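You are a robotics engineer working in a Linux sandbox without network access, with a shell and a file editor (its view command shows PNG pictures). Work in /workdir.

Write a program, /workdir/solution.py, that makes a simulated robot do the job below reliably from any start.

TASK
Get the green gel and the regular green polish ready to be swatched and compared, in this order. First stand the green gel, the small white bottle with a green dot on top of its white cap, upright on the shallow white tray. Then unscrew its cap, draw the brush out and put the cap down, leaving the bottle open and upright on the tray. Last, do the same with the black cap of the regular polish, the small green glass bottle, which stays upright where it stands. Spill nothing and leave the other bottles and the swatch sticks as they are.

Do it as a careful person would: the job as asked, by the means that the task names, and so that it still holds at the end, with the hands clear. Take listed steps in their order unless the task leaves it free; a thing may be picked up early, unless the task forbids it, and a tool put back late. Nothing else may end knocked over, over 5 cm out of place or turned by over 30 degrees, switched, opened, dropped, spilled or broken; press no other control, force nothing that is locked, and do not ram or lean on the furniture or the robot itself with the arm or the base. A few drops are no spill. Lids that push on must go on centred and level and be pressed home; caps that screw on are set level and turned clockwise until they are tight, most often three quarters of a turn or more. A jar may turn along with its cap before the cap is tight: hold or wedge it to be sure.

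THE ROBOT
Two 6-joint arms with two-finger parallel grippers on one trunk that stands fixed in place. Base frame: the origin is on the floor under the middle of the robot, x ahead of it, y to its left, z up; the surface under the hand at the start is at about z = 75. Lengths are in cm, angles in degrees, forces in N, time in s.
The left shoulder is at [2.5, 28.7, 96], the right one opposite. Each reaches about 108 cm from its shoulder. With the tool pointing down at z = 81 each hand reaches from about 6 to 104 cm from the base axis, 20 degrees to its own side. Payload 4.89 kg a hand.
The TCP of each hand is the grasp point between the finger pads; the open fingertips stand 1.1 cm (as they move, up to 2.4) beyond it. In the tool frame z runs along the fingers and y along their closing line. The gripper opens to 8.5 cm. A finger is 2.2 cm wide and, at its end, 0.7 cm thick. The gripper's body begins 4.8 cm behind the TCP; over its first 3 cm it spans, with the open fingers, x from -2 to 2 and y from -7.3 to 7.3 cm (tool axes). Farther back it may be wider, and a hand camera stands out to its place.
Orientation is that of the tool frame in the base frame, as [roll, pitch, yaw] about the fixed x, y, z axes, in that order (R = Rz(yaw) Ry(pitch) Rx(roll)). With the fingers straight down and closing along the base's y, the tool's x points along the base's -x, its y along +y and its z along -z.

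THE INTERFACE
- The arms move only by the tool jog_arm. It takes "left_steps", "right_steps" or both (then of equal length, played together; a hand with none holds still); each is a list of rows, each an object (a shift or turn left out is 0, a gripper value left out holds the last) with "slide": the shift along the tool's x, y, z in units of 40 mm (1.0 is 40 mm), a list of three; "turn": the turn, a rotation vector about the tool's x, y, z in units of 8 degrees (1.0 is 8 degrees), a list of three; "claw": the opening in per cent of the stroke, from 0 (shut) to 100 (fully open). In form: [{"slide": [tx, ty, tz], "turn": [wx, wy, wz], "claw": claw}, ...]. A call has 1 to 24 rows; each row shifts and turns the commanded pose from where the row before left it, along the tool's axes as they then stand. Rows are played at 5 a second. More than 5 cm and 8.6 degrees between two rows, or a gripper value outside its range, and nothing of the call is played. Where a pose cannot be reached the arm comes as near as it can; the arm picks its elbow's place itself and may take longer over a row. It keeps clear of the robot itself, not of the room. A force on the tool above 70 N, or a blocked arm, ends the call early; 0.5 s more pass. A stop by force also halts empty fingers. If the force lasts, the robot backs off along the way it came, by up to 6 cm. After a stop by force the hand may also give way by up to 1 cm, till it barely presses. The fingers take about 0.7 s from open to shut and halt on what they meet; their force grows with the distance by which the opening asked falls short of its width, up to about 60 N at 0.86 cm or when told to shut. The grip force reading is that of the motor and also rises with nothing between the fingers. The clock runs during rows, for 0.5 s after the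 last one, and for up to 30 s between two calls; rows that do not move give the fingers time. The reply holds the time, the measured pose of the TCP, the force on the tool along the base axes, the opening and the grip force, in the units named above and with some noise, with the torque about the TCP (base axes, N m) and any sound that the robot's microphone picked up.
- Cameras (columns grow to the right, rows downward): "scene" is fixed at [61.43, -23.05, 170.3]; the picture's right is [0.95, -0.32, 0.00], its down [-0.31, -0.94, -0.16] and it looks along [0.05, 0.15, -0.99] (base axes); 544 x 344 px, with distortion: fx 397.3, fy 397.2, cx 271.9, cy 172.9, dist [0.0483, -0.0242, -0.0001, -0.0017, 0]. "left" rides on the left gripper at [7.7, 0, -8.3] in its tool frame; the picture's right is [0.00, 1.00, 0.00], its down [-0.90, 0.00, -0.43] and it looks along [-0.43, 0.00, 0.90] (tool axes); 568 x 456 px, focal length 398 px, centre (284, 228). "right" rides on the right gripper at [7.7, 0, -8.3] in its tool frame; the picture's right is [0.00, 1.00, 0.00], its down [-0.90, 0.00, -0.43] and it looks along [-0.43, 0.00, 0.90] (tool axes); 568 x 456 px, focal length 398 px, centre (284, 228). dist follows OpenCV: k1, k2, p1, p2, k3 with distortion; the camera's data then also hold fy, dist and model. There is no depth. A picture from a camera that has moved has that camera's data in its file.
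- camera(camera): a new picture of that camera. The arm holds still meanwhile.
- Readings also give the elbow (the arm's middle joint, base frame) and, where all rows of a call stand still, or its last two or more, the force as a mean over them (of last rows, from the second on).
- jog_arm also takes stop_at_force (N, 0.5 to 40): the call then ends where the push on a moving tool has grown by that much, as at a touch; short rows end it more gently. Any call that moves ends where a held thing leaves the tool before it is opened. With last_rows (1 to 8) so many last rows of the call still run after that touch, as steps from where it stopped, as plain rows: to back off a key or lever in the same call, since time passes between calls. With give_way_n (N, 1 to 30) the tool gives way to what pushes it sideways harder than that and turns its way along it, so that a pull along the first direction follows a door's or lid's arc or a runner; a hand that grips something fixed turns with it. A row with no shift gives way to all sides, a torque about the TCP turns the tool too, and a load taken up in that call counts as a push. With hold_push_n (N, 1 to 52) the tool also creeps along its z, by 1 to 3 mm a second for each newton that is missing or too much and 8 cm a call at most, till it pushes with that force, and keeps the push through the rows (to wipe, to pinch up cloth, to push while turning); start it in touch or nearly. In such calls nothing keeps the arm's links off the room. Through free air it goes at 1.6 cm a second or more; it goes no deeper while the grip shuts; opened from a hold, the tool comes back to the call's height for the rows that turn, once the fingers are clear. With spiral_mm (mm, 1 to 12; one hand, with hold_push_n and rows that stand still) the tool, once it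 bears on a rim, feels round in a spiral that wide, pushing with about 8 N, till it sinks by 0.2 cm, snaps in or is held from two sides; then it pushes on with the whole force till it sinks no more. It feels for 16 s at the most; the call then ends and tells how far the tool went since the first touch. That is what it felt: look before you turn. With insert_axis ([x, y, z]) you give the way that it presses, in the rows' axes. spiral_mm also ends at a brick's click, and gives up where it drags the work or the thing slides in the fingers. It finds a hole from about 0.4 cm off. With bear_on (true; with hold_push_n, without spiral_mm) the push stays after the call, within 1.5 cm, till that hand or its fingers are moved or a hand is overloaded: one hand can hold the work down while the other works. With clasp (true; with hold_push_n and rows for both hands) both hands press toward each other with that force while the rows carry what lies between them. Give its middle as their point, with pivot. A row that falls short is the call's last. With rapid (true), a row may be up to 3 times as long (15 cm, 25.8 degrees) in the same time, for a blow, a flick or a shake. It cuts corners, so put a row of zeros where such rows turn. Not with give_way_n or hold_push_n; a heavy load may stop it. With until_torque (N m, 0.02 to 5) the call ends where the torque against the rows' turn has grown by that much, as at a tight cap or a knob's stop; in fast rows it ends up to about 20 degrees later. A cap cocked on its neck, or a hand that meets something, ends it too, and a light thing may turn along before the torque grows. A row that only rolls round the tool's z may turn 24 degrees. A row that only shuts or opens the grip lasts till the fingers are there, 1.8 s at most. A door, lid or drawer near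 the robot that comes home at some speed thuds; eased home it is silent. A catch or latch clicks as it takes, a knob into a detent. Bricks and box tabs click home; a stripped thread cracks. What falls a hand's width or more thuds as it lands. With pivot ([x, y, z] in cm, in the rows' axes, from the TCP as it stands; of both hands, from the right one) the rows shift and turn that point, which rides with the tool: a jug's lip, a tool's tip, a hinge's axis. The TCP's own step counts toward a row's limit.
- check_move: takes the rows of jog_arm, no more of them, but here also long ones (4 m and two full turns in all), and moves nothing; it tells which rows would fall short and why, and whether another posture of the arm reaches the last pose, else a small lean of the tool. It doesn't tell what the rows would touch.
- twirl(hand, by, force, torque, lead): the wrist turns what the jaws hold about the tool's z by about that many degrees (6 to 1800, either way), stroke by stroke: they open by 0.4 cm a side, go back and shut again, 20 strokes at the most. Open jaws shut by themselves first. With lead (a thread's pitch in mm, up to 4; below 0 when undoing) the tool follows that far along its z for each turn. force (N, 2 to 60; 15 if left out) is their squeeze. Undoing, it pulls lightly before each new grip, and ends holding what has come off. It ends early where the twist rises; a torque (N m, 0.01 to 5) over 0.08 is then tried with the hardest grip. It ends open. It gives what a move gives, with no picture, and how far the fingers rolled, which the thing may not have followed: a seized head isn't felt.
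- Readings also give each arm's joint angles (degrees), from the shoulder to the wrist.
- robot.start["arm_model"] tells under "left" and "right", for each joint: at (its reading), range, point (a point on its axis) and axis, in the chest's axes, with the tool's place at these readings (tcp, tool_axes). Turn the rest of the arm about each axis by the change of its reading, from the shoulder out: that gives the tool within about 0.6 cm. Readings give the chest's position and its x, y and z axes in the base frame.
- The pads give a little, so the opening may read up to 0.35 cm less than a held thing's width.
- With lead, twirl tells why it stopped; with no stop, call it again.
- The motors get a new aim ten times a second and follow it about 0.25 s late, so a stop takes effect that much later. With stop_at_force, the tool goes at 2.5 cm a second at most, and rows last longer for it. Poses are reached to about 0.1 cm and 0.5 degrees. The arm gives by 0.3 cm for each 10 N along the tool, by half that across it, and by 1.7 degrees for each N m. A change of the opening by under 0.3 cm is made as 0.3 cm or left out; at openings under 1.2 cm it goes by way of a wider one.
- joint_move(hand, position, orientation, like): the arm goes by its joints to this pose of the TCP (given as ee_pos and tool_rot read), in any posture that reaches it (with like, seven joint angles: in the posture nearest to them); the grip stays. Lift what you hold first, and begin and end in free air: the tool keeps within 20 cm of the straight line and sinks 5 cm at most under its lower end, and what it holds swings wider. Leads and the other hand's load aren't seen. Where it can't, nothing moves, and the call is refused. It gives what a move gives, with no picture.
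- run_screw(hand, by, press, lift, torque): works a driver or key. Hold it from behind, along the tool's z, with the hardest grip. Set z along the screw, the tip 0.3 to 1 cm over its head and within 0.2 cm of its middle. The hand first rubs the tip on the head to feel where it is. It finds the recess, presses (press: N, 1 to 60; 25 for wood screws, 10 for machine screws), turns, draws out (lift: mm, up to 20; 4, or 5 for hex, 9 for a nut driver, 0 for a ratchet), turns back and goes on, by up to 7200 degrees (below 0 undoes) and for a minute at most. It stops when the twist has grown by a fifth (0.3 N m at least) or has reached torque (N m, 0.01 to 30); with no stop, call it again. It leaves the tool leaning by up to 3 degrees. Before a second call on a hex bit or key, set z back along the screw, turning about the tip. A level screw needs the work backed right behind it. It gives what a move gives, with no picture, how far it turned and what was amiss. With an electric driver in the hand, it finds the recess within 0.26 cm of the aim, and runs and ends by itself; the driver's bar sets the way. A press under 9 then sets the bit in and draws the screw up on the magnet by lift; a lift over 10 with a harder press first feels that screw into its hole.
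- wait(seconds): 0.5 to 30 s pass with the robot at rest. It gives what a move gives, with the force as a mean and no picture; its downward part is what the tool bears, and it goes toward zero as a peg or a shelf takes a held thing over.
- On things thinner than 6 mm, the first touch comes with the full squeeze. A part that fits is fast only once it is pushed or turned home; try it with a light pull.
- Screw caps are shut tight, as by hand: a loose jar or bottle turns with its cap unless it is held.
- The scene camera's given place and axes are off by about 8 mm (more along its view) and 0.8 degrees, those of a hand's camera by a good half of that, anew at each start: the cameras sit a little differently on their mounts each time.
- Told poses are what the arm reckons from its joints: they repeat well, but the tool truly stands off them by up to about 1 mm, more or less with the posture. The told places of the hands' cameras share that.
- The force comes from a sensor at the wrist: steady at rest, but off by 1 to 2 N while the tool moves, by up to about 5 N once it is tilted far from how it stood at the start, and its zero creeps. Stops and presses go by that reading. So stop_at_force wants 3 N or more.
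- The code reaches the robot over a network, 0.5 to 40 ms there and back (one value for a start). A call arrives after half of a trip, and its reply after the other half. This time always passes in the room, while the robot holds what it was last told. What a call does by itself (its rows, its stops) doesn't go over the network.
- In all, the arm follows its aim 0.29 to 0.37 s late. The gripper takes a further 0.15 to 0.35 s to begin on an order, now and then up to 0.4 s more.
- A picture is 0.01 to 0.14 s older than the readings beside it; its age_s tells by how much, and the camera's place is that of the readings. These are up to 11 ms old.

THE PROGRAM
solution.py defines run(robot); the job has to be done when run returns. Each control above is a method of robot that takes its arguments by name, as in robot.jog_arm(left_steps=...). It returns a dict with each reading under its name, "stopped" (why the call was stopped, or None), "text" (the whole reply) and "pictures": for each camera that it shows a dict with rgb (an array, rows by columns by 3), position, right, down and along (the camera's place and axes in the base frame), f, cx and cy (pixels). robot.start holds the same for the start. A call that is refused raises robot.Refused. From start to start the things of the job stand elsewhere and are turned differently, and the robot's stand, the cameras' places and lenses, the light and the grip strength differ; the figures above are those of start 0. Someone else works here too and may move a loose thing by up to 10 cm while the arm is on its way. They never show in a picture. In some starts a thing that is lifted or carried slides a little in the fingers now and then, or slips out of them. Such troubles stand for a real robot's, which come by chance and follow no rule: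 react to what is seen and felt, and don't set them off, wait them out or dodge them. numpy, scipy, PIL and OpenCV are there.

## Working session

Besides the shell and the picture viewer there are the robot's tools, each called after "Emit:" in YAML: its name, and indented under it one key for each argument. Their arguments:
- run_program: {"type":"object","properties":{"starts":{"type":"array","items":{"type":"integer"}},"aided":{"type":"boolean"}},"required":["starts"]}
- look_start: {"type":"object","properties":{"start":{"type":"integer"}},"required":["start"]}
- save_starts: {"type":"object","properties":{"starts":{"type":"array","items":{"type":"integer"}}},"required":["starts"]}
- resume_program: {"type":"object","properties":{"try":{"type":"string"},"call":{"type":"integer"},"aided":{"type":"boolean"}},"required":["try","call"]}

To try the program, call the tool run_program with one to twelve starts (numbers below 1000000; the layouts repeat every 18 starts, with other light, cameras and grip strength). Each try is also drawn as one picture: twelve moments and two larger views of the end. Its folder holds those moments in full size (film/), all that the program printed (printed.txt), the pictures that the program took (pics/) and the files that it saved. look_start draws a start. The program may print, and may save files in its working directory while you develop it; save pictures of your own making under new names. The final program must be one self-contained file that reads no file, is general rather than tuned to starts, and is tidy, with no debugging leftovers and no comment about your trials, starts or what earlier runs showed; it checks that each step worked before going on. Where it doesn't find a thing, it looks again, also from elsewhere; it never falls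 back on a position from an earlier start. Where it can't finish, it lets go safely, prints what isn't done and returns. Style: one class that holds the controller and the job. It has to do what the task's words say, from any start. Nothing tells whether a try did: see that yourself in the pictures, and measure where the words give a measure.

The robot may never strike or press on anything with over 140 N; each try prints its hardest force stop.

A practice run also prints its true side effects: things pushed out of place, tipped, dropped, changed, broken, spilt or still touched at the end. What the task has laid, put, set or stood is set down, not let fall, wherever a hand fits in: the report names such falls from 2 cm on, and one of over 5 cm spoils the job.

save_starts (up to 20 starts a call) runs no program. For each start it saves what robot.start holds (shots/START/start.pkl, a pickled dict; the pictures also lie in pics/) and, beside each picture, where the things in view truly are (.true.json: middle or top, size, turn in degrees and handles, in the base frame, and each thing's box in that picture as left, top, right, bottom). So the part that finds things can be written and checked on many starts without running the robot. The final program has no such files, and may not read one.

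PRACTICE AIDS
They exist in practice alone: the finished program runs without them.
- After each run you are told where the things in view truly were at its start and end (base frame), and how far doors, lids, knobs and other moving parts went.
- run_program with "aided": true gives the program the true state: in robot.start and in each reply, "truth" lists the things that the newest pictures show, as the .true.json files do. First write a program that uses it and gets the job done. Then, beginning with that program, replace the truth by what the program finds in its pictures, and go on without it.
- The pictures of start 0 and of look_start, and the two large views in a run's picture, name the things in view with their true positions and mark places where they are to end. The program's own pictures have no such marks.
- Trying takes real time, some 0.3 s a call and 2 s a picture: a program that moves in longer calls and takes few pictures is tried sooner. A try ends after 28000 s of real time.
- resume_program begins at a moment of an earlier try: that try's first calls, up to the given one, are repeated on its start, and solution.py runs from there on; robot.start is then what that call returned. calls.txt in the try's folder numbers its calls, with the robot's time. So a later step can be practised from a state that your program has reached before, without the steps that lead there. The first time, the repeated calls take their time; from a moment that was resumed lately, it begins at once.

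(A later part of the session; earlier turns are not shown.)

Emit:
run_program:
  starts: [7,8,9,10,11,13,14,16,17,18,19,20]
  aided: true

```text
start 7: the program ran to its end; ended at 380 s after 248 calls; force stops 0; side effects: none; picture: runs/011_start7/film.png
truly, at the start (base frame, cm): green gel bottle middle [93.1, -9.6, 77.7], turned -117.0 degrees; white swatch tray middle [56.7, -22.6, 75.6], turned -137.0 degrees; green polish bottle middle [66.0, 10.0, 77.6], turned -90.0 degrees; brush cap middle [66.0, 10.0, 79.2], turned -90.0 degrees; cleanser dispenser lid middle [93.2, -32.5, 85.0], turned to 0.0 degrees (shut 0.0, open 125.0); lint-free wipe middle [80.6, -31.6, 75.0], its own corners [[77.2, -28.7, 75.0], [77.8, -34.9, 75.0], [84.0, -34.5, 75.0], [83.4, -28.3, 75.0]], 100% lying open; lint-free wipe middle [78.9, -39.1, 75.0], its own corners [[76.1, -35.6, 75.0], [75.5, -41.8, 75.1], [81.7, -42.6, 75.0], [82.3, -36.4, 75.1]], 100% lying open; purple swatch stick middle [82.6, -23.5, 75.3], turned -178.0 degrees; remover dispenser lid middle [94.2, -42.5, 85.0], turned to 0.0 degrees (shut 0.0, open 125.0); orange swatch stick middle [83.2, -20.3, 75.3], turned 178.0 degrees; pink swatch stick middle [82.8, -17.2, 75.3], turned -179.0 degrees; drill switch middle [78.5, -50.9, 77.3], slid to 0.0 (shut 0.0, open 0.7); cleanser dispenser middle [93.5, -32.5, 80.0], turned -90.0 degrees; glass brush dish middle [85.5, -46.5, 76.8], turned -90.0 degrees; nail drill middle [78.5, -52.0, 76.0], turned -90.0 degrees; yellow swatch stick middle [84.5, 17.6, 75.3], turned 179.0 degrees
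truly, at the end (base frame, cm): green gel bottle middle [56.9, -22.5, 78.0], turned -117.0 degrees; white swatch tray middle [56.7, -22.6, 75.6], turned -137.0 degrees; green polish bottle middle [65.9, 10.0, 77.6], turned -89.0 degrees; brush cap middle [57.9, 29.9, 75.9], turned 1.0 degrees; brush cap middle [68.2, -35.4, 75.9], turned -34.0 degrees; lint-free wipe middle [78.9, -39.1, 75.0], its own corners [[76.1, -35.6, 75.0], [75.5, -41.8, 75.1], [81.7, -42.6, 75.0], [82.3, -36.4, 75.1]], 100% lying open; lint-free wipe middle [80.6, -31.6, 75.0], its own corners [[77.2, -28.7, 75.0], [77.8, -34.9, 75.0], [84.0, -34.5, 75.0], [83.4, -28.3, 75.0]], 100% lying open; nail drill middle [78.5, -52.0, 76.0], turned -90.0 degrees
truly, parts that move: cleanser dispenser lid turns from 0 (shut) to 125 (open) degrees: 0 at the start, 0 to 0 on the way, 0 at the end; remover dispenser lid turns from 0 (shut) to 125 (open) degrees: 0 at the start, 0 to 0 on the way, 0 at the end; drill switch slides from 0 (shut) to 7 (open) mm: 0 at the start, 0 to 0 on the way, 0 at the end; sixty second button slides from 0 (shut) to 2 (open) mm: -0 at the start, -0 to -0 on the way, -0 at the end; thirty second button slides from 0 (shut) to 2 (open) mm: -0 at the start, -0 to -0 on the way, -0 at the end; ninety-nine second button slides from 0 (shut) to 2 (open) mm: -0 at the start, -0 to -0 on the way, -0 at the end; dryer fan turns from 0 (shut) to 360 (open) degrees: -0 at the start, -0 to -0 on the way, -0 at the end; curing lamp tray slides from 0 (shut) to 125 (open) mm: 0 at the start, 0 to 0 on the way, 0 at the end
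done

start 8: the program ran to its end; ended at 384 s after 248 calls; force stops 0; side effects: none; picture: runs/011_start8/film.png
truly, at the start (base frame, cm): green gel bottle middle [93.1, -9.6, 77.7], turned -117.0 degrees; white swatch tray middle [62.2, -11.4, 75.6], turned 146.0 degrees; green polish bottle middle [66.0, 10.0, 77.6], turned -90.0 degrees; brush cap middle [66.0, 10.0, 79.2], turned -90.0 degrees; purple swatch stick middle [82.6, -23.5, 75.3], turned -178.0 degrees; pink swatch stick middle [82.8, -17.2, 75.3], turned -179.0 degrees; orange swatch stick middle [83.2, -20.3, 75.3], turned 178.0 degrees; lint-free wipe middle [80.6, -31.6, 75.0], its own corners [[77.2, -28.7, 75.0], [77.8, -34.9, 75.0], [84.0, -34.5, 75.0], [83.4, -28.3, 75.0]], 100% lying open; yellow swatch stick middle [84.5, 17.6, 75.3], turned 179.0 degrees; lint-free wipe middle [78.9, -39.1, 75.0], its own corners [[76.1, -35.6, 75.0], [75.5, -41.8, 75.1], [81.7, -42.6, 75.0], [82.3, -36.4, 75.1]], 100% lying open; brush cap middle [82.8, -2.4, 76.0], turned -47.0 degrees; green swatch stick middle [83.1, -6.3, 75.3], turned -177.0 degrees
truly, at the end (base frame, cm): green gel bottle middle [63.0, -11.9, 78.0], turned -118.0 degrees; white swatch tray middle [62.2, -11.4, 75.6], turned 146.0 degrees; green polish bottle middle [66.1, 10.1, 77.6], turned -88.0 degrees; brush cap middle [59.9, -33.3, 75.9], turned -11.0 degrees; brush cap middle [57.8, 29.7, 75.9], turned 2.0 degrees; lint-free wipe middle [78.9, -39.1, 75.0], its own corners [[76.1, -35.6, 75.0], [75.5, -41.8, 75.1], [81.7, -42.6, 75.0], [82.3, -36.4, 75.1]], 100% lying open; lint-free wipe middle [80.6, -31.6, 75.0], its own corners [[77.2, -28.7, 75.0], [77.8, -34.9, 75.0], [84.0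, -34.5, 75.0], [83.4, -28.3, 75.0]], 100% lying open; nail drill middle [78.5, -52.0, 76.0], turned -90.0 degrees
truly, parts that move: drill switch slides from 0 (shut) to 7 (open) mm: 0 at the start, 0 to 0 on the way, 0 at the end; sixty second button slides from 0 (shut) to 2 (open) mm: -0 at the start, -0 to -0 on the way, -0 at the end; thirty second button slides from 0 (shut) to 2 (open) mm: -0 at the start, -0 to -0 on the way, -0 at the end; ninety-nine second button slides from 0 (shut) to 2 (open) mm: -0 at the start, -0 to -0 on the way, -0 at the end; dryer fan turns from 0 (shut) to 360 (open) degrees: -0 at the start, -0 to -0 on the way, -0 at the end; curing lamp tray slides from 0 (shut) to 125 (open) mm: 0 at the start, 0 to 0 on the way, 0 at the end; cleanser dispenser lid turns from 0 (shut) to 125 (open) degrees: 0 at the start, 0 to 0 on the way, 0 at the end; remover dispenser lid turns from 0 (shut) to 125 (open) degrees: 0 at the start, 0 to 0 on the way, 0 at the end
done

start 9: the program ran to its end; ended at 408 s after 254 calls; force stops 0; side effects: none; picture: runs/011_start9/film.png
truly, at the start (base frame, cm): green gel bottle middle [93.1, -4.6, 77.7], turned -117.0 degrees; white swatch tray middle [54.7, -14.7, 75.6], turned 0.0 degrees; green polish bottle middle [66.0, 15.0, 77.6], turned -90.0 degrees; brush cap middle [66.0, 15.0, 79.2], turned -90.0 degrees; purple swatch stick middle [82.6, -18.5, 75.3], turned -178.0 degrees; lint-free wipe middle [80.6, -26.6, 75.0], its own corners [[77.2, -23.7, 75.0], [77.8, -29.9, 75.0], [84.0, -29.5, 75.0], [83.4, -23.3, 75.0]], 100% lying open; orange swatch stick middle [83.2, -15.3, 75.3], turned 178.0 degrees; pink swatch stick middle [82.8, -12.2, 75.3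], turned -179.0 degrees; lint-free wipe middle [78.9, -34.1, 75.0], its own corners [[76.1, -30.6, 75.0], [75.5, -36.8, 75.1], [81.7, -37.6, 75.0], [82.3, -31.4, 75.1]], 100% lying open; ninety-nine second button middle [92.5, 35.9, 84.3], slid to -0.0 (shut 0.0, open 0.2); yellow swatch stick middle [84.5, 22.6, 75.3], turned 179.0 degrees; cleanser dispenser lid middle [93.2, -27.5, 85.0], turned to 0.0 degrees (shut 0.0, open 125.0); sixty second button middle [92.5, 39.5, 84.3], slid to -0.0 (shut 0.0, open 0.2); green swatch stick middle [83.1, -1.3, 75.3], turned -177.0 degrees; thirty second button middle [92.5, 43.1, 84.3], slid to -0.0 (shut 0.0, open 0.2); brush cap middle [82.8, 2.6, 76.0], turned -47.0 degrees
truly, at the end (base frame, cm): green gel bottle middle [54.2, -14.6, 78.0], turned -117.0 degrees; white swatch tray middle [54.7, -14.8, 75.6], turned 0.0 degrees; green polish bottle middle [66.1, 15.0, 77.6], turned -90.0 degrees; brush cap middle [56.3, 34.9, 75.9], turned 30.0 degrees; brush cap middle [61.9, -31.7, 75.9], turned 175.0 degrees; lint-free wipe middle [78.9, -34.1, 75.0], its own corners [[76.1, -30.6, 75.0], [75.5, -36.8, 75.1], [81.7, -37.6, 75.0], [82.3, -31.4, 75.1]], 100% lying open; nail drill middle [78.5, -47.0, 76.0], turned -90.0 degrees; lint-free wipe middle [80.6, -26.6, 75.0], its own corners [[77.2, -23.7, 75.0], [77.8, -29.9, 75.0], [84.0, -29.5, 75.0], [83.4, -23.3, 75.0]], 100% lying open
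truly, parts that move: ninety-nine second button slides from 0 (shut) to 2 (open) mm: -0 at the start, -0 to -0 on the way, -0 at the end; cleanser dispenser lid turns from 0 (shut) to 125 (open) degrees: 0 at the start, 0 to 0 on the way, 0 at the end; sixty second button slides from 0 (shut) to 2 (open) mm: -0 at the start, -0 to -0 on the way, -0 at the end; thirty second button slides from 0 (shut) to 2 (open) mm: -0 at the start, -0 to -0 on the way, -0 at the end; drill switch slides from 0 (shut) to 7 (open) mm: 0 at the start, 0 to 0 on the way, 0 at the end; curing lamp tray slides from 0 (shut) to 125 (open) mm: 0 at the start, 0 to 0 on the way, 0 at the end; dryer fan turns from 0 (shut) to 360 (open) degrees: -0 at the start, -0 to -0 on the way, -0 at the end; remover dispenser lid turns from 0 (shut) to 125 (open) degrees: 0 at the start, 0 to 0 on the way, 0 at the end
done

start 10: the program ran to its end; ended at 202 s after 176 calls; force stops 0; side effects: none; picture: runs/011_start10/film.png
truly, at the start (base frame, cm): green gel bottle middle [88.1, -4.6, 77.7], turned -117.0 degrees; white swatch tray middle [53.6, 0.9, 75.6], turned -10.0 degrees; green polish bottle middle [61.0, 15.0, 77.6], turned -90.0 degrees; brush cap middle [61.0, 15.0, 79.2], turned -90.0 degrees; yellow swatch stick middle [79.5, 22.6, 75.3], turned 179.0 degrees; ninety-nine second button middle [87.5, 35.9, 84.3], slid to -0.0 (shut 0.0, open 0.2); lint-free wipe middle [75.6, -26.6, 75.0], its own corners [[72.2, -23.7, 75.0], [72.8, -29.9, 75.0], [79.0, -29.5, 75.0], [78.4, -23.3, 75.0]], 100% lying open; sixty second button middle [87.5, 39.5, 84.3], slid to -0.0 (shut 0.0, open 0.2); purple swatch stick middle [77.6, -18.5, 75.3], turned -178.0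 degrees; lint-free wipe middle [73.9, -34.1, 75.0], its own corners [[71.1, -30.6, 75.0], [70.5, -36.8, 75.1], [76.7, -37.6, 75.0], [77.3, -31.4, 75.1]], 100% lying open; orange swatch stick middle [78.2, -15.3, 75.3], turned 178.0 degrees; thirty second button middle [87.5, 43.1, 84.3], slid to -0.0 (shut 0.0, open 0.2); pink swatch stick middle [77.8, -12.2, 75.3], turned -179.0 degrees; cleanser dispenser lid middle [88.2, -27.5, 85.0], turned to 0.0 degrees (shut 0.0, open 125.0); brush cap middle [77.8, 2.6, 76.0], turned -47.0 degrees; drill switch middle [73.5, -45.9, 77.3], slid to 0.0 (shut 0.0, open 0.7)
truly, at the end (base frame, cm): green gel bottle middle [88.1, -4.6, 77.7], turned -117.0 degrees; white swatch tray middle [53.6, 0.9, 75.6], turned -10.0 degrees; green polish bottle middle [61.0, 15.0, 77.6], turned -90.0 degrees; brush cap middle [88.1, -4.6, 79.3], turned -117.0 degrees; brush cap middle [89.3, -9.9, 79.3], turned -50.0 degrees; yellow gel bottle middle [89.3, -9.9, 77.7], turned -50.0 degrees; blue gel bottle middle [85.4, 1.1, 77.7], turned -4.0 degrees; brush cap middle [98.8, 0.0, 79.3], turned -74.0 degrees; flowered work mat middle [85.8, 2.0, 75.1], turned -90.0 degrees; brush cap middle [92.5, 7.5, 79.3], turned -102.0 degrees; green swatch stick middle [78.1, -1.3, 75.3], turned -177.0 degrees; brush cap middle [97.2, -15.5, 79.3], turned -110.0 degrees; brush cap middle [77.8, 2.6, 76.0], turned -47.0 degrees; pink swatch stick middle [77.8, -12.2, 75.3], turned -179.0 degrees; white gel bottle middle [98.8, 0.0, 77.7], turned -74.0 degrees; pink gel bottle middle [92.5, 7.5, 77.7], turned -102.0 degrees
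truly, parts that move: ninety-nine second button slides from 0 (shut) to 2 (open) mm: -0 at the start, -0 to -0 on the way, -0 at the end; sixty second button slides from 0 (shut) to 2 (open) mm: -0 at the start, -0 to -0 on the way, -0 at the end; thirty second button slides from 0 (shut) to 2 (open) mm: -0 at the start, -0 to -0 on the way, -0 at the end; cleanser dispenser lid turns from 0 (shut) to 125 (open) degrees: 0 at the start, 0 to 0 on the way, 0 at the end; drill switch slides from 0 (shut) to 7 (open) mm: 0 at the start, 0 to 0 on the way, 0 at the end; remover dispenser lid turns from 0 (shut) to 125 (open) degrees: 0 at the start, 0 to 0 on the way, 0 at the end; curing lamp tray slides from 0 (shut) to 125 (open) mm: 0 at the start, 0 to 0 on the way, 0 at the end; dryer fan turns from 0 (shut) to 360 (open) degrees: -0 at the start, -0 to -0 on the way, -0 at the end
not done: the gel does not get onto the tray

start 11: the program ran to its end; ended at 224 s after 148 calls; force stops 0; side effects: none; picture: runs/011_start11/film.png
truly, at the start (base frame, cm): green gel bottle middle [88.1, -9.6, 77.7], turned -117.0 degrees; white swatch tray middle [52.5, -5.0, 75.6], turned 25.0 degrees; green polish bottle middle [61.0, 10.0, 77.6], turned -90.0 degrees; brush cap middle [61.0, 10.0, 79.2], turned -90.0 degrees; ninety-nine second button middle [87.5, 30.9, 84.3], slid to -0.0 (shut 0.0, open 0.2); sixty second button middle [87.5, 34.5, 84.3], slid to -0.0 (shut 0.0, open 0.2); thirty second button middle [87.5, 38.1, 84.3], slid to -0.0 (shut 0.0, open 0.2); yellow swatch stick middle [79.5, 17.6, 75.3], turned 179.0 degrees; gel curing lamp middle [93.0, 34.5, 79.6], turned -90.0 degrees; curing lamp tray middle [90.7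, 34.5, 76.2], slid to 0.0 (shut 0.0, open 12.5); brush cap middle [96.5, 15.5, 79.3], turned -102.0 degrees; blue swatch stick middle [83.6, 4.2, 75.3], turned -119.0 degrees; purple swatch stick middle [77.6, -23.5, 75.3], turned -178.0 degrees; lint-free wipe middle [75.6, -31.6, 75.0], its own corners [[72.2, -28.7, 75.0], [72.8, -34.9, 75.0], [79.0, -34.5, 75.0], [78.4, -28.3, 75.0]], 100% lying open; orange swatch stick middle [78.2, -20.3, 75.3], turned 178.0 degrees; pink swatch stick middle [77.8, -17.2, 75.3], turned -179.0 degrees
truly, at the end (base frame, cm): green gel bottle middle [53.4, -4.4, 78.0], turned -119.0 degrees; white swatch tray middle [52.5, -5.1, 75.6], turned 25.0 degrees; green polish bottle middle [61.0, 10.0, 77.6], turned -90.0 degrees; brush cap middle [71.0, 26.7, 75.9], turned -128.0 degrees; brush cap middle [61.0, 10.0, 79.2], turned -90.0 degrees; lint-free wipe middle [73.9, -39.1, 75.0], its own corners [[71.1, -35.6, 75.0], [70.5, -41.8, 75.1], [76.7, -42.6, 75.0], [77.3, -36.4, 75.1]], 100% lying open; lint-free wipe middle [75.6, -31.6, 75.0], its own corners [[72.2, -28.7, 75.0], [72.8, -34.9, 75.0], [79.0, -34.5, 75.0], [78.4, -28.3, 75.0]], 100% lying open; nail drill middle [73.5, -52.0, 76.0], turned -90.0 degrees; sixty second button middle [87.5, 34.5, 84.3], slid to -0.0 (shut 0.0, open 0.2); thirty second button middle [87.5, 38.1, 84.3], slid to -0.0 (shut 0.0, open 0.2); cleanser dispenser lid middle [88.2, -32.5, 85.0], turned to 0.0 degrees (shut 0.0, open 125.0); ninety-nine second button middle [87.5, 30.9, 84.3], slid to -0.0 (shut 0.0, open 0.2); purple swatch stick middle [77.6, -23.5, 75.3], turned -178.0 degrees; remover dispenser lid middle [89.2, -42.5, 85.0], turned to 0.0 degrees (shut 0.0, open 125.0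); glass brush dish middle [80.5, -46.5, 76.8], turned -90.0 degrees; orange swatch stick middle [78.2, -20.3, 75.3], turned 178.0 degrees
truly, parts that move: ninety-nine second button slides from 0 (shut) to 2 (open) mm: -0 at the start, -0 to -0 on the way, -0 at the end; sixty second button slides from 0 (shut) to 2 (open) mm: -0 at the start, -0 to -0 on the way, -0 at the end; thirty second button slides from 0 (shut) to 2 (open) mm: -0 at the start, -0 to -0 on the way, -0 at the end; curing lamp tray slides from 0 (shut) to 125 (open) mm: 0 at the start, 0 to 0 on the way, 0 at the end; cleanser dispenser lid turns from 0 (shut) to 125 (open) degrees: 0 at the start, 0 to 0 on the way, 0 at the end; drill switch slides from 0 (shut) to 7 (open) mm: 0 at the start, 0 to 0 on the way, 0 at the end; remover dispenser lid turns from 0 (shut) to 125 (open) degrees: 0 at the start, 0 to 0 on the way, 0 at the end; dryer fan turns from 0 (shut) to 360 (open) degrees: -0 at the start, -0 to -0 on the way, -0 at the end
not done: cap lost

start 13: the program ran to its end; ended at 406 s after 253 calls; force stops 0; side effects: none; picture: runs/011_start13/film.png
truly, at the start (base frame, cm): green gel bottle middle [93.1, -9.6, 77.7], turned -117.0 degrees; white swatch tray middle [59.2, -27.1, 75.6], turned 20.0 degrees; green polish bottle middle [66.0, 10.0, 77.6], turned -90.0 degrees; brush cap middle [66.0, 10.0, 79.2], turned -90.0 degrees; lint-free wipe middle [80.6, -31.6, 75.0], its own corners [[77.2, -28.7, 75.0], [77.8, -34.9, 75.0], [84.0, -34.5, 75.0], [83.4, -28.3, 75.0]], 100% lying open; lint-free wipe middle [78.9, -39.1, 75.0], its own corners [[76.1, -35.6, 75.0], [75.5, -41.8, 75.1], [81.7, -42.6, 75.0], [82.3, -36.4, 75.1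]], 100% lying open; cleanser dispenser lid middle [93.2, -32.5, 85.0], turned to 0.0 degrees (shut 0.0, open 125.0); purple swatch stick middle [82.6, -23.5, 75.3], turned -178.0 degrees; orange swatch stick middle [83.2, -20.3, 75.3], turned 178.0 degrees; remover dispenser lid middle [94.2, -42.5, 85.0], turned to 0.0 degrees (shut 0.0, open 125.0); drill switch middle [78.5, -50.9, 77.3], slid to 0.0 (shut 0.0, open 0.7); pink swatch stick middle [82.8, -17.2, 75.3], turned -179.0 degrees; cleanser dispenser middle [93.5, -32.5, 80.0], turned -90.0 degrees; glass brush dish middle [85.5, -46.5, 76.8], turned -90.0 degrees; nail drill middle [78.5, -52.0, 76.0], turned -90.0 degrees; yellow swatch stick middle [84.5, 17.6, 75.3], turned 179.0 degrees
truly, at the end (base frame, cm): green gel bottle middle [59.0, -27.4, 78.0], turned -117.0 degrees; white swatch tray middle [59.2, -27.1, 75.6], turned 20.0 degrees; green polish bottle middle [66.0, 10.0, 77.6], turned -90.0 degrees; brush cap middle [58.4, -41.9, 75.9], turned -35.0 degrees; lint-free wipe middle [78.9, -39.1, 75.0], its own corners [[76.1, -35.6, 75.0], [75.5, -41.8, 75.1], [81.7, -42.6, 75.0], [82.3, -36.4, 75.1]], 100% lying open; lint-free wipe middle [80.6, -31.6, 75.0], its own corners [[77.2, -28.7, 75.0], [77.8, -34.9, 75.0], [84.0, -34.5, 75.0], [83.4, -28.3, 75.0]], 100% lying open; nail drill middle [78.5, -52.0, 76.0], turned -90.0 degrees
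truly, parts that move: cleanser dispenser lid turns from 0 (shut) to 125 (open) degrees: 0 at the start, 0 to 0 on the way, 0 at the end; remover dispenser lid turns from 0 (shut) to 125 (open) degrees: 0 at the start, 0 to 0 on the way, 0 at the end; drill switch slides from 0 (shut) to 7 (open) mm: 0 at the start, 0 to 0 on the way, 0 at the end; sixty second button slides from 0 (shut) to 2 (open) mm: -0 at the start, -0 to -0 on the way, -0 at the end; thirty second button slides from 0 (shut) to 2 (open) mm: -0 at the start, -0 to -0 on the way, -0 at the end; ninety-nine second button slides from 0 (shut) to 2 (open) mm: -0 at the start, -0 to -0 on the way, -0 at the end; dryer fan turns from 0 (shut) to 360 (open) degrees: -0 at the start, -0 to -0 on the way, -0 at the end; curing lamp tray slides from 0 (shut) to 125 (open) mm: 0 at the start, 0 to 0 on the way, 0 at the end
done

start 14: the program ran to its end; ended at 375 s after 248 calls; force stops 0; side effects: none; picture: runs/011_start14/film.png
truly, at the start (base frame, cm): green gel bottle middle [98.1, -14.6, 77.7], turned -117.0 degrees; white swatch tray middle [64.5, -11.2, 75.6], turned 144.0 degrees; green polish bottle middle [71.0, 5.0, 77.6], turned -90.0 degrees; brush cap middle [71.0, 5.0, 79.2], turned -90.0 degrees; lint-free wipe middle [85.6, -36.6, 75.0], its own corners [[82.2, -33.7, 75.0], [82.8, -39.8, 75.0], [89.0, -39.5, 75.0], [88.4, -33.3, 75.0]], 100% lying open; lint-free wipe middle [83.9, -44.1, 75.0], its own corners [[81.1, -40.6, 75.0], [80.5, -46.8, 75.1], [86.7, -47.6, 75.0], [87.3, -41.4, 75.1]], 100% lying open; purple swatch stick middle [87.6, -28.5, 75.3], turned -178.0 degrees; cleanser dispenser lid middle [98.2, -37.5, 85.0], turned to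 0.0 degrees (shut 0.0, open 125.0); orange swatch stick middle [88.2, -25.3, 75.3], turned 178.0 degrees; drill switch middle [83.5, -55.9, 77.3], slid to 0.0 (shut 0.0, open 0.7); pink swatch stick middle [87.8, -22.2, 75.3], turned -179.0 degrees
truly, at the end (base frame, cm): green gel bottle middle [64.6, -11.7, 78.0], turned -119.0 degrees; white swatch tray middle [64.5, -11.2, 75.6], turned 144.0 degrees; green polish bottle middle [70.9, 5.0, 77.6], turned -89.0 degrees; brush cap middle [63.8, 26.4, 75.9], turned 3.0 degrees; brush cap middle [70.1, -31.1, 75.9], turned 0.0 degrees
truly, parts that move: cleanser dispenser lid turns from 0 (shut) to 125 (open) degrees: 0 at the start, 0 to 0 on the way, 0 at the end; drill switch slides from 0 (shut) to 7 (open) mm: 0 at the start, 0 to 0 on the way, 0 at the end; curing lamp tray slides from 0 (shut) to 125 (open) mm: 0 at the start, 0 to 0 on the way, 0 at the end; thirty second button slides from 0 (shut) to 2 (open) mm: -0 at the start, -0 to -0 on the way, -0 at the end; sixty second button slides from 0 (shut) to 2 (open) mm: -0 at the start, -0 to -0 on the way, -0 at the end; ninety-nine second button slides from 0 (shut) to 2 (open) mm: -0 at the start, -0 to -0 on the way, -0 at the end; dryer fan turns from 0 (shut) to 360 (open) degrees: -0 at the start, -0 to -0 on the way, -0 at the end; remover dispenser lid turns from 0 (shut) to 125 (open) degrees: 0 at the start, 0 to 0 on the way, 0 at the end
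done

start 16: the program ran to its end; ended at 249 s after 175 calls; force stops 0; side effects: none; picture: runs/011_start16/film.png
truly, at the start (base frame, cm): green gel bottle middle [93.1, -4.6, 77.7], turned -117.0 degrees; white swatch tray middle [59.8, -17.6, 75.6], turned -57.0 degrees; green polish bottle middle [66.0, 15.0, 77.6], turned -90.0 degrees; brush cap middle [66.0, 15.0, 79.2], turned -90.0 degrees; ninety-nine second button middle [92.5, 35.9, 84.3], slid to -0.0 (shut 0.0, open 0.2); yellow swatch stick middle [84.5, 22.6, 75.3], turned 179.0 degrees; sixty second button middle [92.5, 39.5, 84.3], slid to -0.0 (shut 0.0, open 0.2); thirty second button middle [92.5, 43.1, 84.3], slid to -0.0 (shut 0.0, open 0.2); lint-free wipe middle [78.9, -34.1, 75.0], its own corners [[76.1, -30.6, 75.0], [75.5, -36.8, 75.1], [81.7, -37.6, 75.0], [82.3, -31.4, 75.1]], 100% lying open; lint-free wipe middle [80.6, -26.6, 75.0], its own corners [[77.2, -23.7, 75.0], [77.8, -29.8, 75.0], [84.0, -29.5, 75.0], [83.4, -23.3, 75.0]], 100% lying open; drill switch middle [78.5, -45.9, 77.3], slid to 0.0 (shut 0.0, open 0.7); nail drill middle [78.5, -47.0, 76.0], turned -90.0 degrees; purple swatch stick middle [82.6, -18.5, 75.3], turned -178.0 degrees; orange swatch stick middle [83.2, -15.3, 75.3], turned 178.0 degrees; gel curing lamp middle [98.0, 39.5, 79.6], turned -90.0 degrees; curing lamp tray middle [95.7, 39.5, 76.2], slid to 0.0 (shut 0.0, open 12.5)
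truly, at the end (base frame, cm): green gel bottle middle [59.0, -17.9, 78.0], turned -117.0 degrees; white swatch tray middle [59.8, -17.6, 75.6], turned -57.0 degrees; green polish bottle middle [66.0, 15.0, 77.6], turned -90.0 degrees; brush cap middle [59.0, -17.9, 79.6], turned -117.0 degrees; lint-free wipe middle [78.9, -34.1, 75.0], its own corners [[76.1, -30.6, 75.0], [75.5, -36.8, 75.1], [81.7, -37.6, 75.0], [82.3, -31.4, 75.1]], 100% lying open; lint-free wipe middle [80.6, -26.6, 75.0], its own corners [[77.2, -23.7, 75.0], [77.8, -29.8, 75.0], [84.0, -29.5, 75.0], [83.4, -23.3, 75.0]], 100% lying open; purple swatch stick middle [82.6, -18.5, 75.3], turned -178.0 degrees; orange swatch stick middle [83.2, -15.3, 75.3], turned 178.0 degrees; pink swatch stick middle [82.8, -12.2, 75.3], turned -179.0 degrees; nail drill middle [78.5, -47.0, 76.0], turned -90.0 degrees; glass brush dish middle [85.5, -41.5, 76.8], turned -90.0 degrees; cleanser dispenser lid middle [93.2, -27.5, 85.0], turned to 0.0 degrees (shut 0.0, open 125.0); cleanser dispenser middle [93.6, -27.5, 80.0], turned -90.0 degrees; green swatch stick middle [83.1, -1.3, 75.3], turned -177.0 degrees; brush cap middle [66.0, 15.0, 79.2], turned -90.0 degrees; brush cap middle [82.8, 2.6, 76.0], turned -47.0 degrees
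truly, parts that move: ninety-nine second button slides from 0 (shut) to 2 (open) mm: -0 at the start, -0 to -0 on the way, -0 at the end; sixty second button slides from 0 (shut) to 2 (open) mm: -0 at the start, -0 to -0 on the way, -0 at the end; thirty second button slides from 0 (shut) to 2 (open) mm: -0 at the start, -0 to -0 on the way, -0 at the end; drill switch slides from 0 (shut) to 7 (open) mm: 0 at the start, 0 to 0 on the way, 0 at the end; curing lamp tray slides from 0 (shut) to 125 (open) mm: 0 at the start, 0 to 0 on the way, 0 at the end; cleanser dispenser lid turns from 0 (shut) to 125 (open) degrees: 0 at the start, 0 to 0 on the way, 0 at the end; dryer fan turns from 0 (shut) to 360 (open) degrees: -0 at the start, -0 to -0 on the way, -0 at the end; remover dispenser lid turns from 0 (shut) to 125 (open) degrees: 0 at the start, 0 to 0 on the way, 0 at the end
not done: the hand gets no hold of the gel

start 17: the program ran to its end; ended at 103 s after 77 calls; force stops 0; side effects: swatch tray was pushed out of place; picture: runs/011_start17/film.png
truly, at the start (base frame, cm): green gel bottle middle [98.1, -9.6, 77.7], turned -117.0 degrees; white swatch tray middle [69.4, -28.5, 75.6], turned -79.0 degrees; green polish bottle middle [71.0, 10.0, 77.6], turned -90.0 degrees; brush cap middle [71.0, 10.0, 79.2], turned -90.0 degrees; lint-free wipe middle [83.9, -39.1, 75.0], its own corners [[81.1, -35.6, 75.0], [80.5, -41.8, 75.1], [86.7, -42.6, 75.0], [87.3, -36.5, 75.1]], 100% lying open; lint-free wipe middle [85.6, -31.6, 75.0], its own corners [[82.2, -28.7, 75.0], [82.8, -34.9, 75.0], [89.0, -34.5, 75.0], [88.4, -28.3, 75.0]], 100% lying open; drill switch middle [83.5, -50.9, 77.3], slid to 0.0 (shut 0.0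, open 0.7); purple swatch stick middle [87.6, -23.5, 75.3], turned -178.0 degrees; nail drill middle [83.5, -52.0, 76.0], turned -90.0 degrees; cleanser dispenser lid middle [98.2, -32.5, 85.0], turned to 0.0 degrees (shut 0.0, open 125.0); orange swatch stick middle [88.2, -20.3, 75.3], turned 178.0 degrees; pink swatch stick middle [87.8, -17.2, 75.3], turned -179.0 degrees; glass brush dish middle [90.5, -46.5, 76.8], turned -90.0 degrees; remover dispenser lid middle [99.2, -42.5, 85.0], turned to 0.0 degrees (shut 0.0, open 125.0)
truly, at the end (base frame, cm): green gel bottle middle [70.0, -27.7, 77.6], turned -120.0 degrees; white swatch tray middle [61.9, -32.2, 75.6], turned -64.0 degrees; green polish bottle middle [71.0, 10.0, 77.6], turned -90.0 degrees; brush cap middle [70.0, -27.7, 79.2], turned -120.0 degrees; lint-free wipe middle [85.6, -31.6, 75.0], its own corners [[82.2, -28.7, 75.0], [82.8, -34.9, 75.0], [89.0, -34.5, 75.0], [88.4, -28.3, 75.0]], 100% lying open; purple swatch stick middle [87.6, -23.5, 75.3], turned -178.0 degrees; orange swatch stick middle [88.2, -20.3, 75.3], turned 178.0 degrees; lint-free wipe middle [83.9, -39.1, 75.0], its own corners [[81.1, -35.6, 75.0], [80.5, -41.8, 75.1], [86.7, -42.6, 75.0], [87.3, -36.5, 75.1]], 100% lying open; pink swatch stick middle [87.8, -17.2, 75.3], turned -179.0 degrees; cleanser dispenser lid middle [98.2, -32.5, 85.0], turned to 0.0 degrees (shut 0.0, open 125.0); green swatch stick middle [88.1, -6.3, 75.3], turned -177.0 degrees; drill switch middle [83.5, -50.9, 77.3], slid to 0.0 (shut 0.0, open 0.7); brush cap middle [87.8, -2.4, 76.0], turned -47.0 degrees; cleanser dispenser middle [98.5, -32.5, 80.0], turned -90.0 degrees; nail drill middle [83.5, -52.0, 76.0], turned -90.0 degrees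; glass brush dish middle [90.5, -46.5, 76.8], turned -90.0 degrees
truly, parts that move: drill switch slides from 0 (shut) to 7 (open) mm: 0 at the start, 0 to 0 on the way, 0 at the end; cleanser dispenser lid turns from 0 (shut) to 125 (open) degrees: 0 at the start, 0 to 0 on the way, 0 at the end; remover dispenser lid turns from 0 (shut) to 125 (open) degrees: 0 at the start, 0 to 0 on the way, 0 at the end; sixty second button slides from 0 (shut) to 2 (open) mm: -0 at the start, -0 to -0 on the way, -0 at the end; thirty second button slides from 0 (shut) to 2 (open) mm: -0 at the start, -0 to -0 on the way, -0 at the end; ninety-nine second button slides from 0 (shut) to 2 (open) mm: -0 at the start, -0 to -0 on the way, -0 at the end; dryer fan turns from 0 (shut) to 360 (open) degrees: -0 at the start, -0 to -0 on the way, -0 at the end; curing lamp tray slides from 0 (shut) to 125 (open) mm: 0 at the start, 0 to 0 on the way, 0 at the end
not done: the left hand finds no way to the gel

start 18: the program ran to its end; ended at 401 s after 253 calls; force stops 0; side effects: none; picture: runs/011_start18/film.png
truly, at the start (base frame, cm): green gel bottle middle [98.1, -14.6, 77.7], turned -117.0 degrees; white swatch tray middle [64.6, -22.6, 75.6], turned 179.0 degrees; green polish bottle middle [71.0, 5.0, 77.6], turned -90.0 degrees; brush cap middle [71.0, 5.0, 79.2], turned -90.0 degrees; purple swatch stick middle [87.6, -28.5, 75.3], turned -178.0 degrees; lint-free wipe middle [85.6, -36.6, 75.0], its own corners [[82.2, -33.7, 75.0], [82.8, -39.9, 75.0], [89.0, -39.5, 75.0], [88.4, -33.3, 75.0]], 100% lying open; orange swatch stick middle [88.2, -25.3, 75.3], turned 178.0 degrees; pink swatch stick middle [87.8, -22.2, 75.3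], turned -179.0 degrees; lint-free wipe middle [83.9, -44.1, 75.0], its own corners [[81.1, -40.6, 75.0], [80.5, -46.8, 75.1], [86.7, -47.6, 75.0], [87.3, -41.5, 75.1]], 100% lying open; brush cap middle [87.8, -7.4, 76.0], turned -47.0 degrees; green swatch stick middle [88.1, -11.3, 75.3], turned -177.0 degrees
truly, at the end (base frame, cm): green gel bottle middle [64.8, -23.2, 78.0], turned -117.0 degrees; white swatch tray middle [64.6, -22.6, 75.6], turned 179.0 degrees; green polish bottle middle [70.9, 5.0, 77.6], turned -89.0 degrees; brush cap middle [63.9, 25.5, 75.9], turned 179.0 degrees
truly, parts that move: thirty second button slides from 0 (shut) to 2 (open) mm: -0 at the start, -0 to -0 on the way, -0 at the end; sixty second button slides from 0 (shut) to 2 (open) mm: -0 at the start, -0 to -0 on the way, -0 at the end; ninety-nine second button slides from 0 (shut) to 2 (open) mm: -0 at the start, -0 to -0 on the way, -0 at the end; dryer fan turns from 0 (shut) to 360 (open) degrees: -0 at the start, -0 to -0 on the way, -0 at the end; curing lamp tray slides from 0 (shut) to 125 (open) mm: 0 at the start, 0 to 0 on the way, 0 at the end; drill switch slides from 0 (shut) to 7 (open) mm: 0 at the start, 0 to 0 on the way, 0 at the end; cleanser dispenser lid turns from 0 (shut) to 125 (open) degrees: 0 at the start, 0 to 0 on the way, 0 at the end; remover dispenser lid turns from 0 (shut) to 125 (open) degrees: 0 at the start, 0 to 0 on the way, 0 at the end
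done

start 19: the program ran to its end; ended at 405 s after 254 calls; force stops 0; side effects: swatch tray was pushed out of place; picture: runs/011_start19/film.png
truly, at the start (base frame, cm): green gel bottle middle [98.1, -4.6, 77.7], turned -117.0 degrees; white swatch tray middle [67.5, -1.2, 75.6], turned 46.0 degrees; green polish bottle middle [71.0, 15.0, 77.6], turned -90.0 degrees; brush cap middle [71.0, 15.0, 79.2], turned -90.0 degrees; ninety-nine second button middle [97.5, 35.9, 84.3], slid to -0.0 (shut 0.0, open 0.2); sixty second button middle [97.5, 39.5, 84.3], slid to -0.0 (shut 0.0, open 0.2); thirty second button middle [97.5, 43.1, 84.3], slid to -0.0 (shut 0.0, open 0.2); yellow swatch stick middle [89.5, 22.6, 75.3], turned 179.0 degrees; curing lamp tray middle [100.7, 39.5, 76.2], slid to 0.0 (shut 0.0, open 12.5); practice tip stick middle [81.3, 65.3, 75.2], turned -90.0 degrees; gel curing lamp middle [103.0, 39.5, 79.6], turned -90.0 degrees; practice tip stick middle [84.4, 65.2, 75.2], turned -92.0 degrees; practice tip stick middle [87.5, 64.0, 75.2], turned -89.0 degrees; lint-free wipe middle [85.6, -26.6, 75.0], its own corners [[82.2, -23.7, 75.0], [82.8, -29.9, 75.0], [89.0, -29.5, 75.0], [88.4, -23.3, 75.0]], 100% lying open; purple swatch stick middle [87.6, -18.5, 75.3], turned -178.0 degrees; dryer fan middle [97.6, 62.5, 83.2], turned to -0.0 degrees (shut 0.0, open 360.0)
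truly, at the end (base frame, cm): green gel bottle middle [67.5, -1.1, 77.6], turned -125.0 degrees; white swatch tray middle [59.0, 2.8, 75.6], turned 62.0 degrees; green polish bottle middle [71.2, 15.0, 77.6], turned -87.0 degrees; brush cap middle [63.6, 34.5, 75.9], turned -13.0 degrees; brush cap middle [64.0, -21.5, 75.9], turned -176.0 degrees
truly, parts that move: ninety-nine second button slides from 0 (shut) to 2 (open) mm: -0 at the start, -0 to -0 on the way, -0 at the end; sixty second button slides from 0 (shut) to 2 (open) mm: -0 at the start, -0 to -0 on the way, -0 at the end; thirty second button slides from 0 (shut) to 2 (open) mm: -0 at the start, -0 to -0 on the way, -0 at the end; curing lamp tray slides from 0 (shut) to 125 (open) mm: 0 at the start, 0 to 0 on the way, 0 at the end; dryer fan turns from 0 (shut) to 360 (open) degrees: -0 at the start, -0 to -0 on the way, -0 at the end; remover dispenser lid turns from 0 (shut) to 125 (open) degrees: 0 at the start, 0 to 0 on the way, 0 at the end; cleanser dispenser lid turns from 0 (shut) to 125 (open) degrees: 0 at the start, 0 to 0 on the way, 0 at the end; drill switch slides from 0 (shut) to 7 (open) mm: 0 at the start, 0 to 0 on the way, 0 at the end
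done

start 20: the program ran to its end; ended at 343 s after 229 calls; force stops 0; side effects: polish green is still touched; polish green/cap is still touched; picture: runs/011_start20/film.png
truly, at the start (base frame, cm): green gel bottle middle [88.1, -14.6, 77.7], turned -117.0 degrees; white swatch tray middle [54.0, -27.2, 75.6], turned -55.0 degrees; green polish bottle middle [61.0, 5.0, 77.6], turned -90.0 degrees; brush cap middle [61.0, 5.0, 79.2], turned -90.0 degrees; lint-free wipe middle [75.6, -36.6, 75.0], its own corners [[72.2, -33.7, 75.0], [72.8, -39.8, 75.0], [79.0, -39.5, 75.0], [78.4, -33.3, 75.0]], 100% lying open; lint-free wipe middle [73.9, -44.1, 75.0], its own corners [[71.1, -40.6, 75.0], [70.5, -46.8, 75.1], [76.7, -47.6, 75.0], [77.3, -41.4, 75.1]], 100% lying open; purple swatch stick middle [77.6, -28.5, 75.3], turned -178.0 degrees; orange swatch stick middle [78.2, -25.3, 75.3], turned 178.0 degrees; pink swatch stick middle [77.8, -22.2, 75.3], turned -179.0 degrees; drill switch middle [73.5, -55.9, 77.3], slid to 0.0 (shut 0.0, open 0.7); yellow swatch stick middle [79.5, 12.6, 75.3], turned 179.0 degrees; cleanser dispenser lid middle [88.2, -37.5, 85.0], turned to 0.0 degrees (shut 0.0, open 125.0); nail drill middle [73.5, -57.0, 76.0], turned -90.0 degrees; ninety-nine second button middle [87.5, 25.9, 84.3], slid to -0.0 (shut 0.0, open 0.2); sixty second button middle [87.5, 29.5, 84.3], slid to -0.0 (shut 0.0, open 0.2); glass brush dish middle [80.5, -51.5, 76.8], turned -90.0 degrees
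truly, at the end (base frame, cm): green gel bottle middle [54.1, -27.7, 78.0], turned -116.0 degrees; white swatch tray middle [54.0, -27.2, 75.6], turned -55.0 degrees; green polish bottle middle [60.9, 5.0, 77.6], turned -89.0 degrees; brush cap middle [60.9, 4.9, 86.2], turned 46.0 degrees; yellow swatch stick middle [79.5, 12.6, 75.3], turned 179.0 degrees; brush cap middle [77.8, -7.4, 76.0], turned -47.0 degrees; blue swatch stick middle [83.6, -0.8, 75.3], turned -119.0 degrees; green swatch stick middle [78.1, -11.3, 75.3], turned -177.0 degrees; blue gel bottle middle [85.4, -8.9, 77.7], turned -4.0 degrees; flowered work mat middle [85.8, -8.0, 75.1], turned -90.0 degrees; pink swatch stick middle [77.8, -22.2, 75.3], turned -179.0 degrees; pink gel bottle middle [92.5, -2.4, 77.7], turned -102.0 degrees; brush cap middle [92.5, -2.4, 79.3], turned -102.0 degrees; orange swatch stick middle [78.2, -25.3, 75.3], turned 178.0 degrees; purple swatch stick middle [77.6, -28.5, 75.3], turned -178.0 degrees; yellow gel bottle middle [89.3, -19.9, 77.7], turned -50.0 degrees
truly, parts that move: drill switch slides from 0 (shut) to 7 (open) mm: 0 at the start, 0 to 0 on the way, 0 at the end; cleanser dispenser lid turns from 0 (shut) to 125 (open) degrees: 0 at the start, 0 to 0 on the way, 0 at the end; ninety-nine second button slides from 0 (shut) to 2 (open) mm: -0 at the start, -0 to -0 on the way, -0 at the end; sixty second button slides from 0 (shut) to 2 (open) mm: -0 at the start, -0 to -0 on the way, -0 at the end; thirty second button slides from 0 (shut) to 2 (open) mm: -0 at the start, -0 to -0 on the way, -0 at the end; remover dispenser lid turns from 0 (shut) to 125 (open) degrees: 0 at the start, 0 to 0 on the way, 0 at the end; dryer fan turns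 from 0 (shut) to 360 (open) degrees: -0 at the start, -0 to -0 on the way, -0 at the end; curing lamp tray slides from 0 (shut) to 125 (open) mm: 0 at the start, 0 to 0 on the way, 0 at the end
not done: there is no free place for the cap
```

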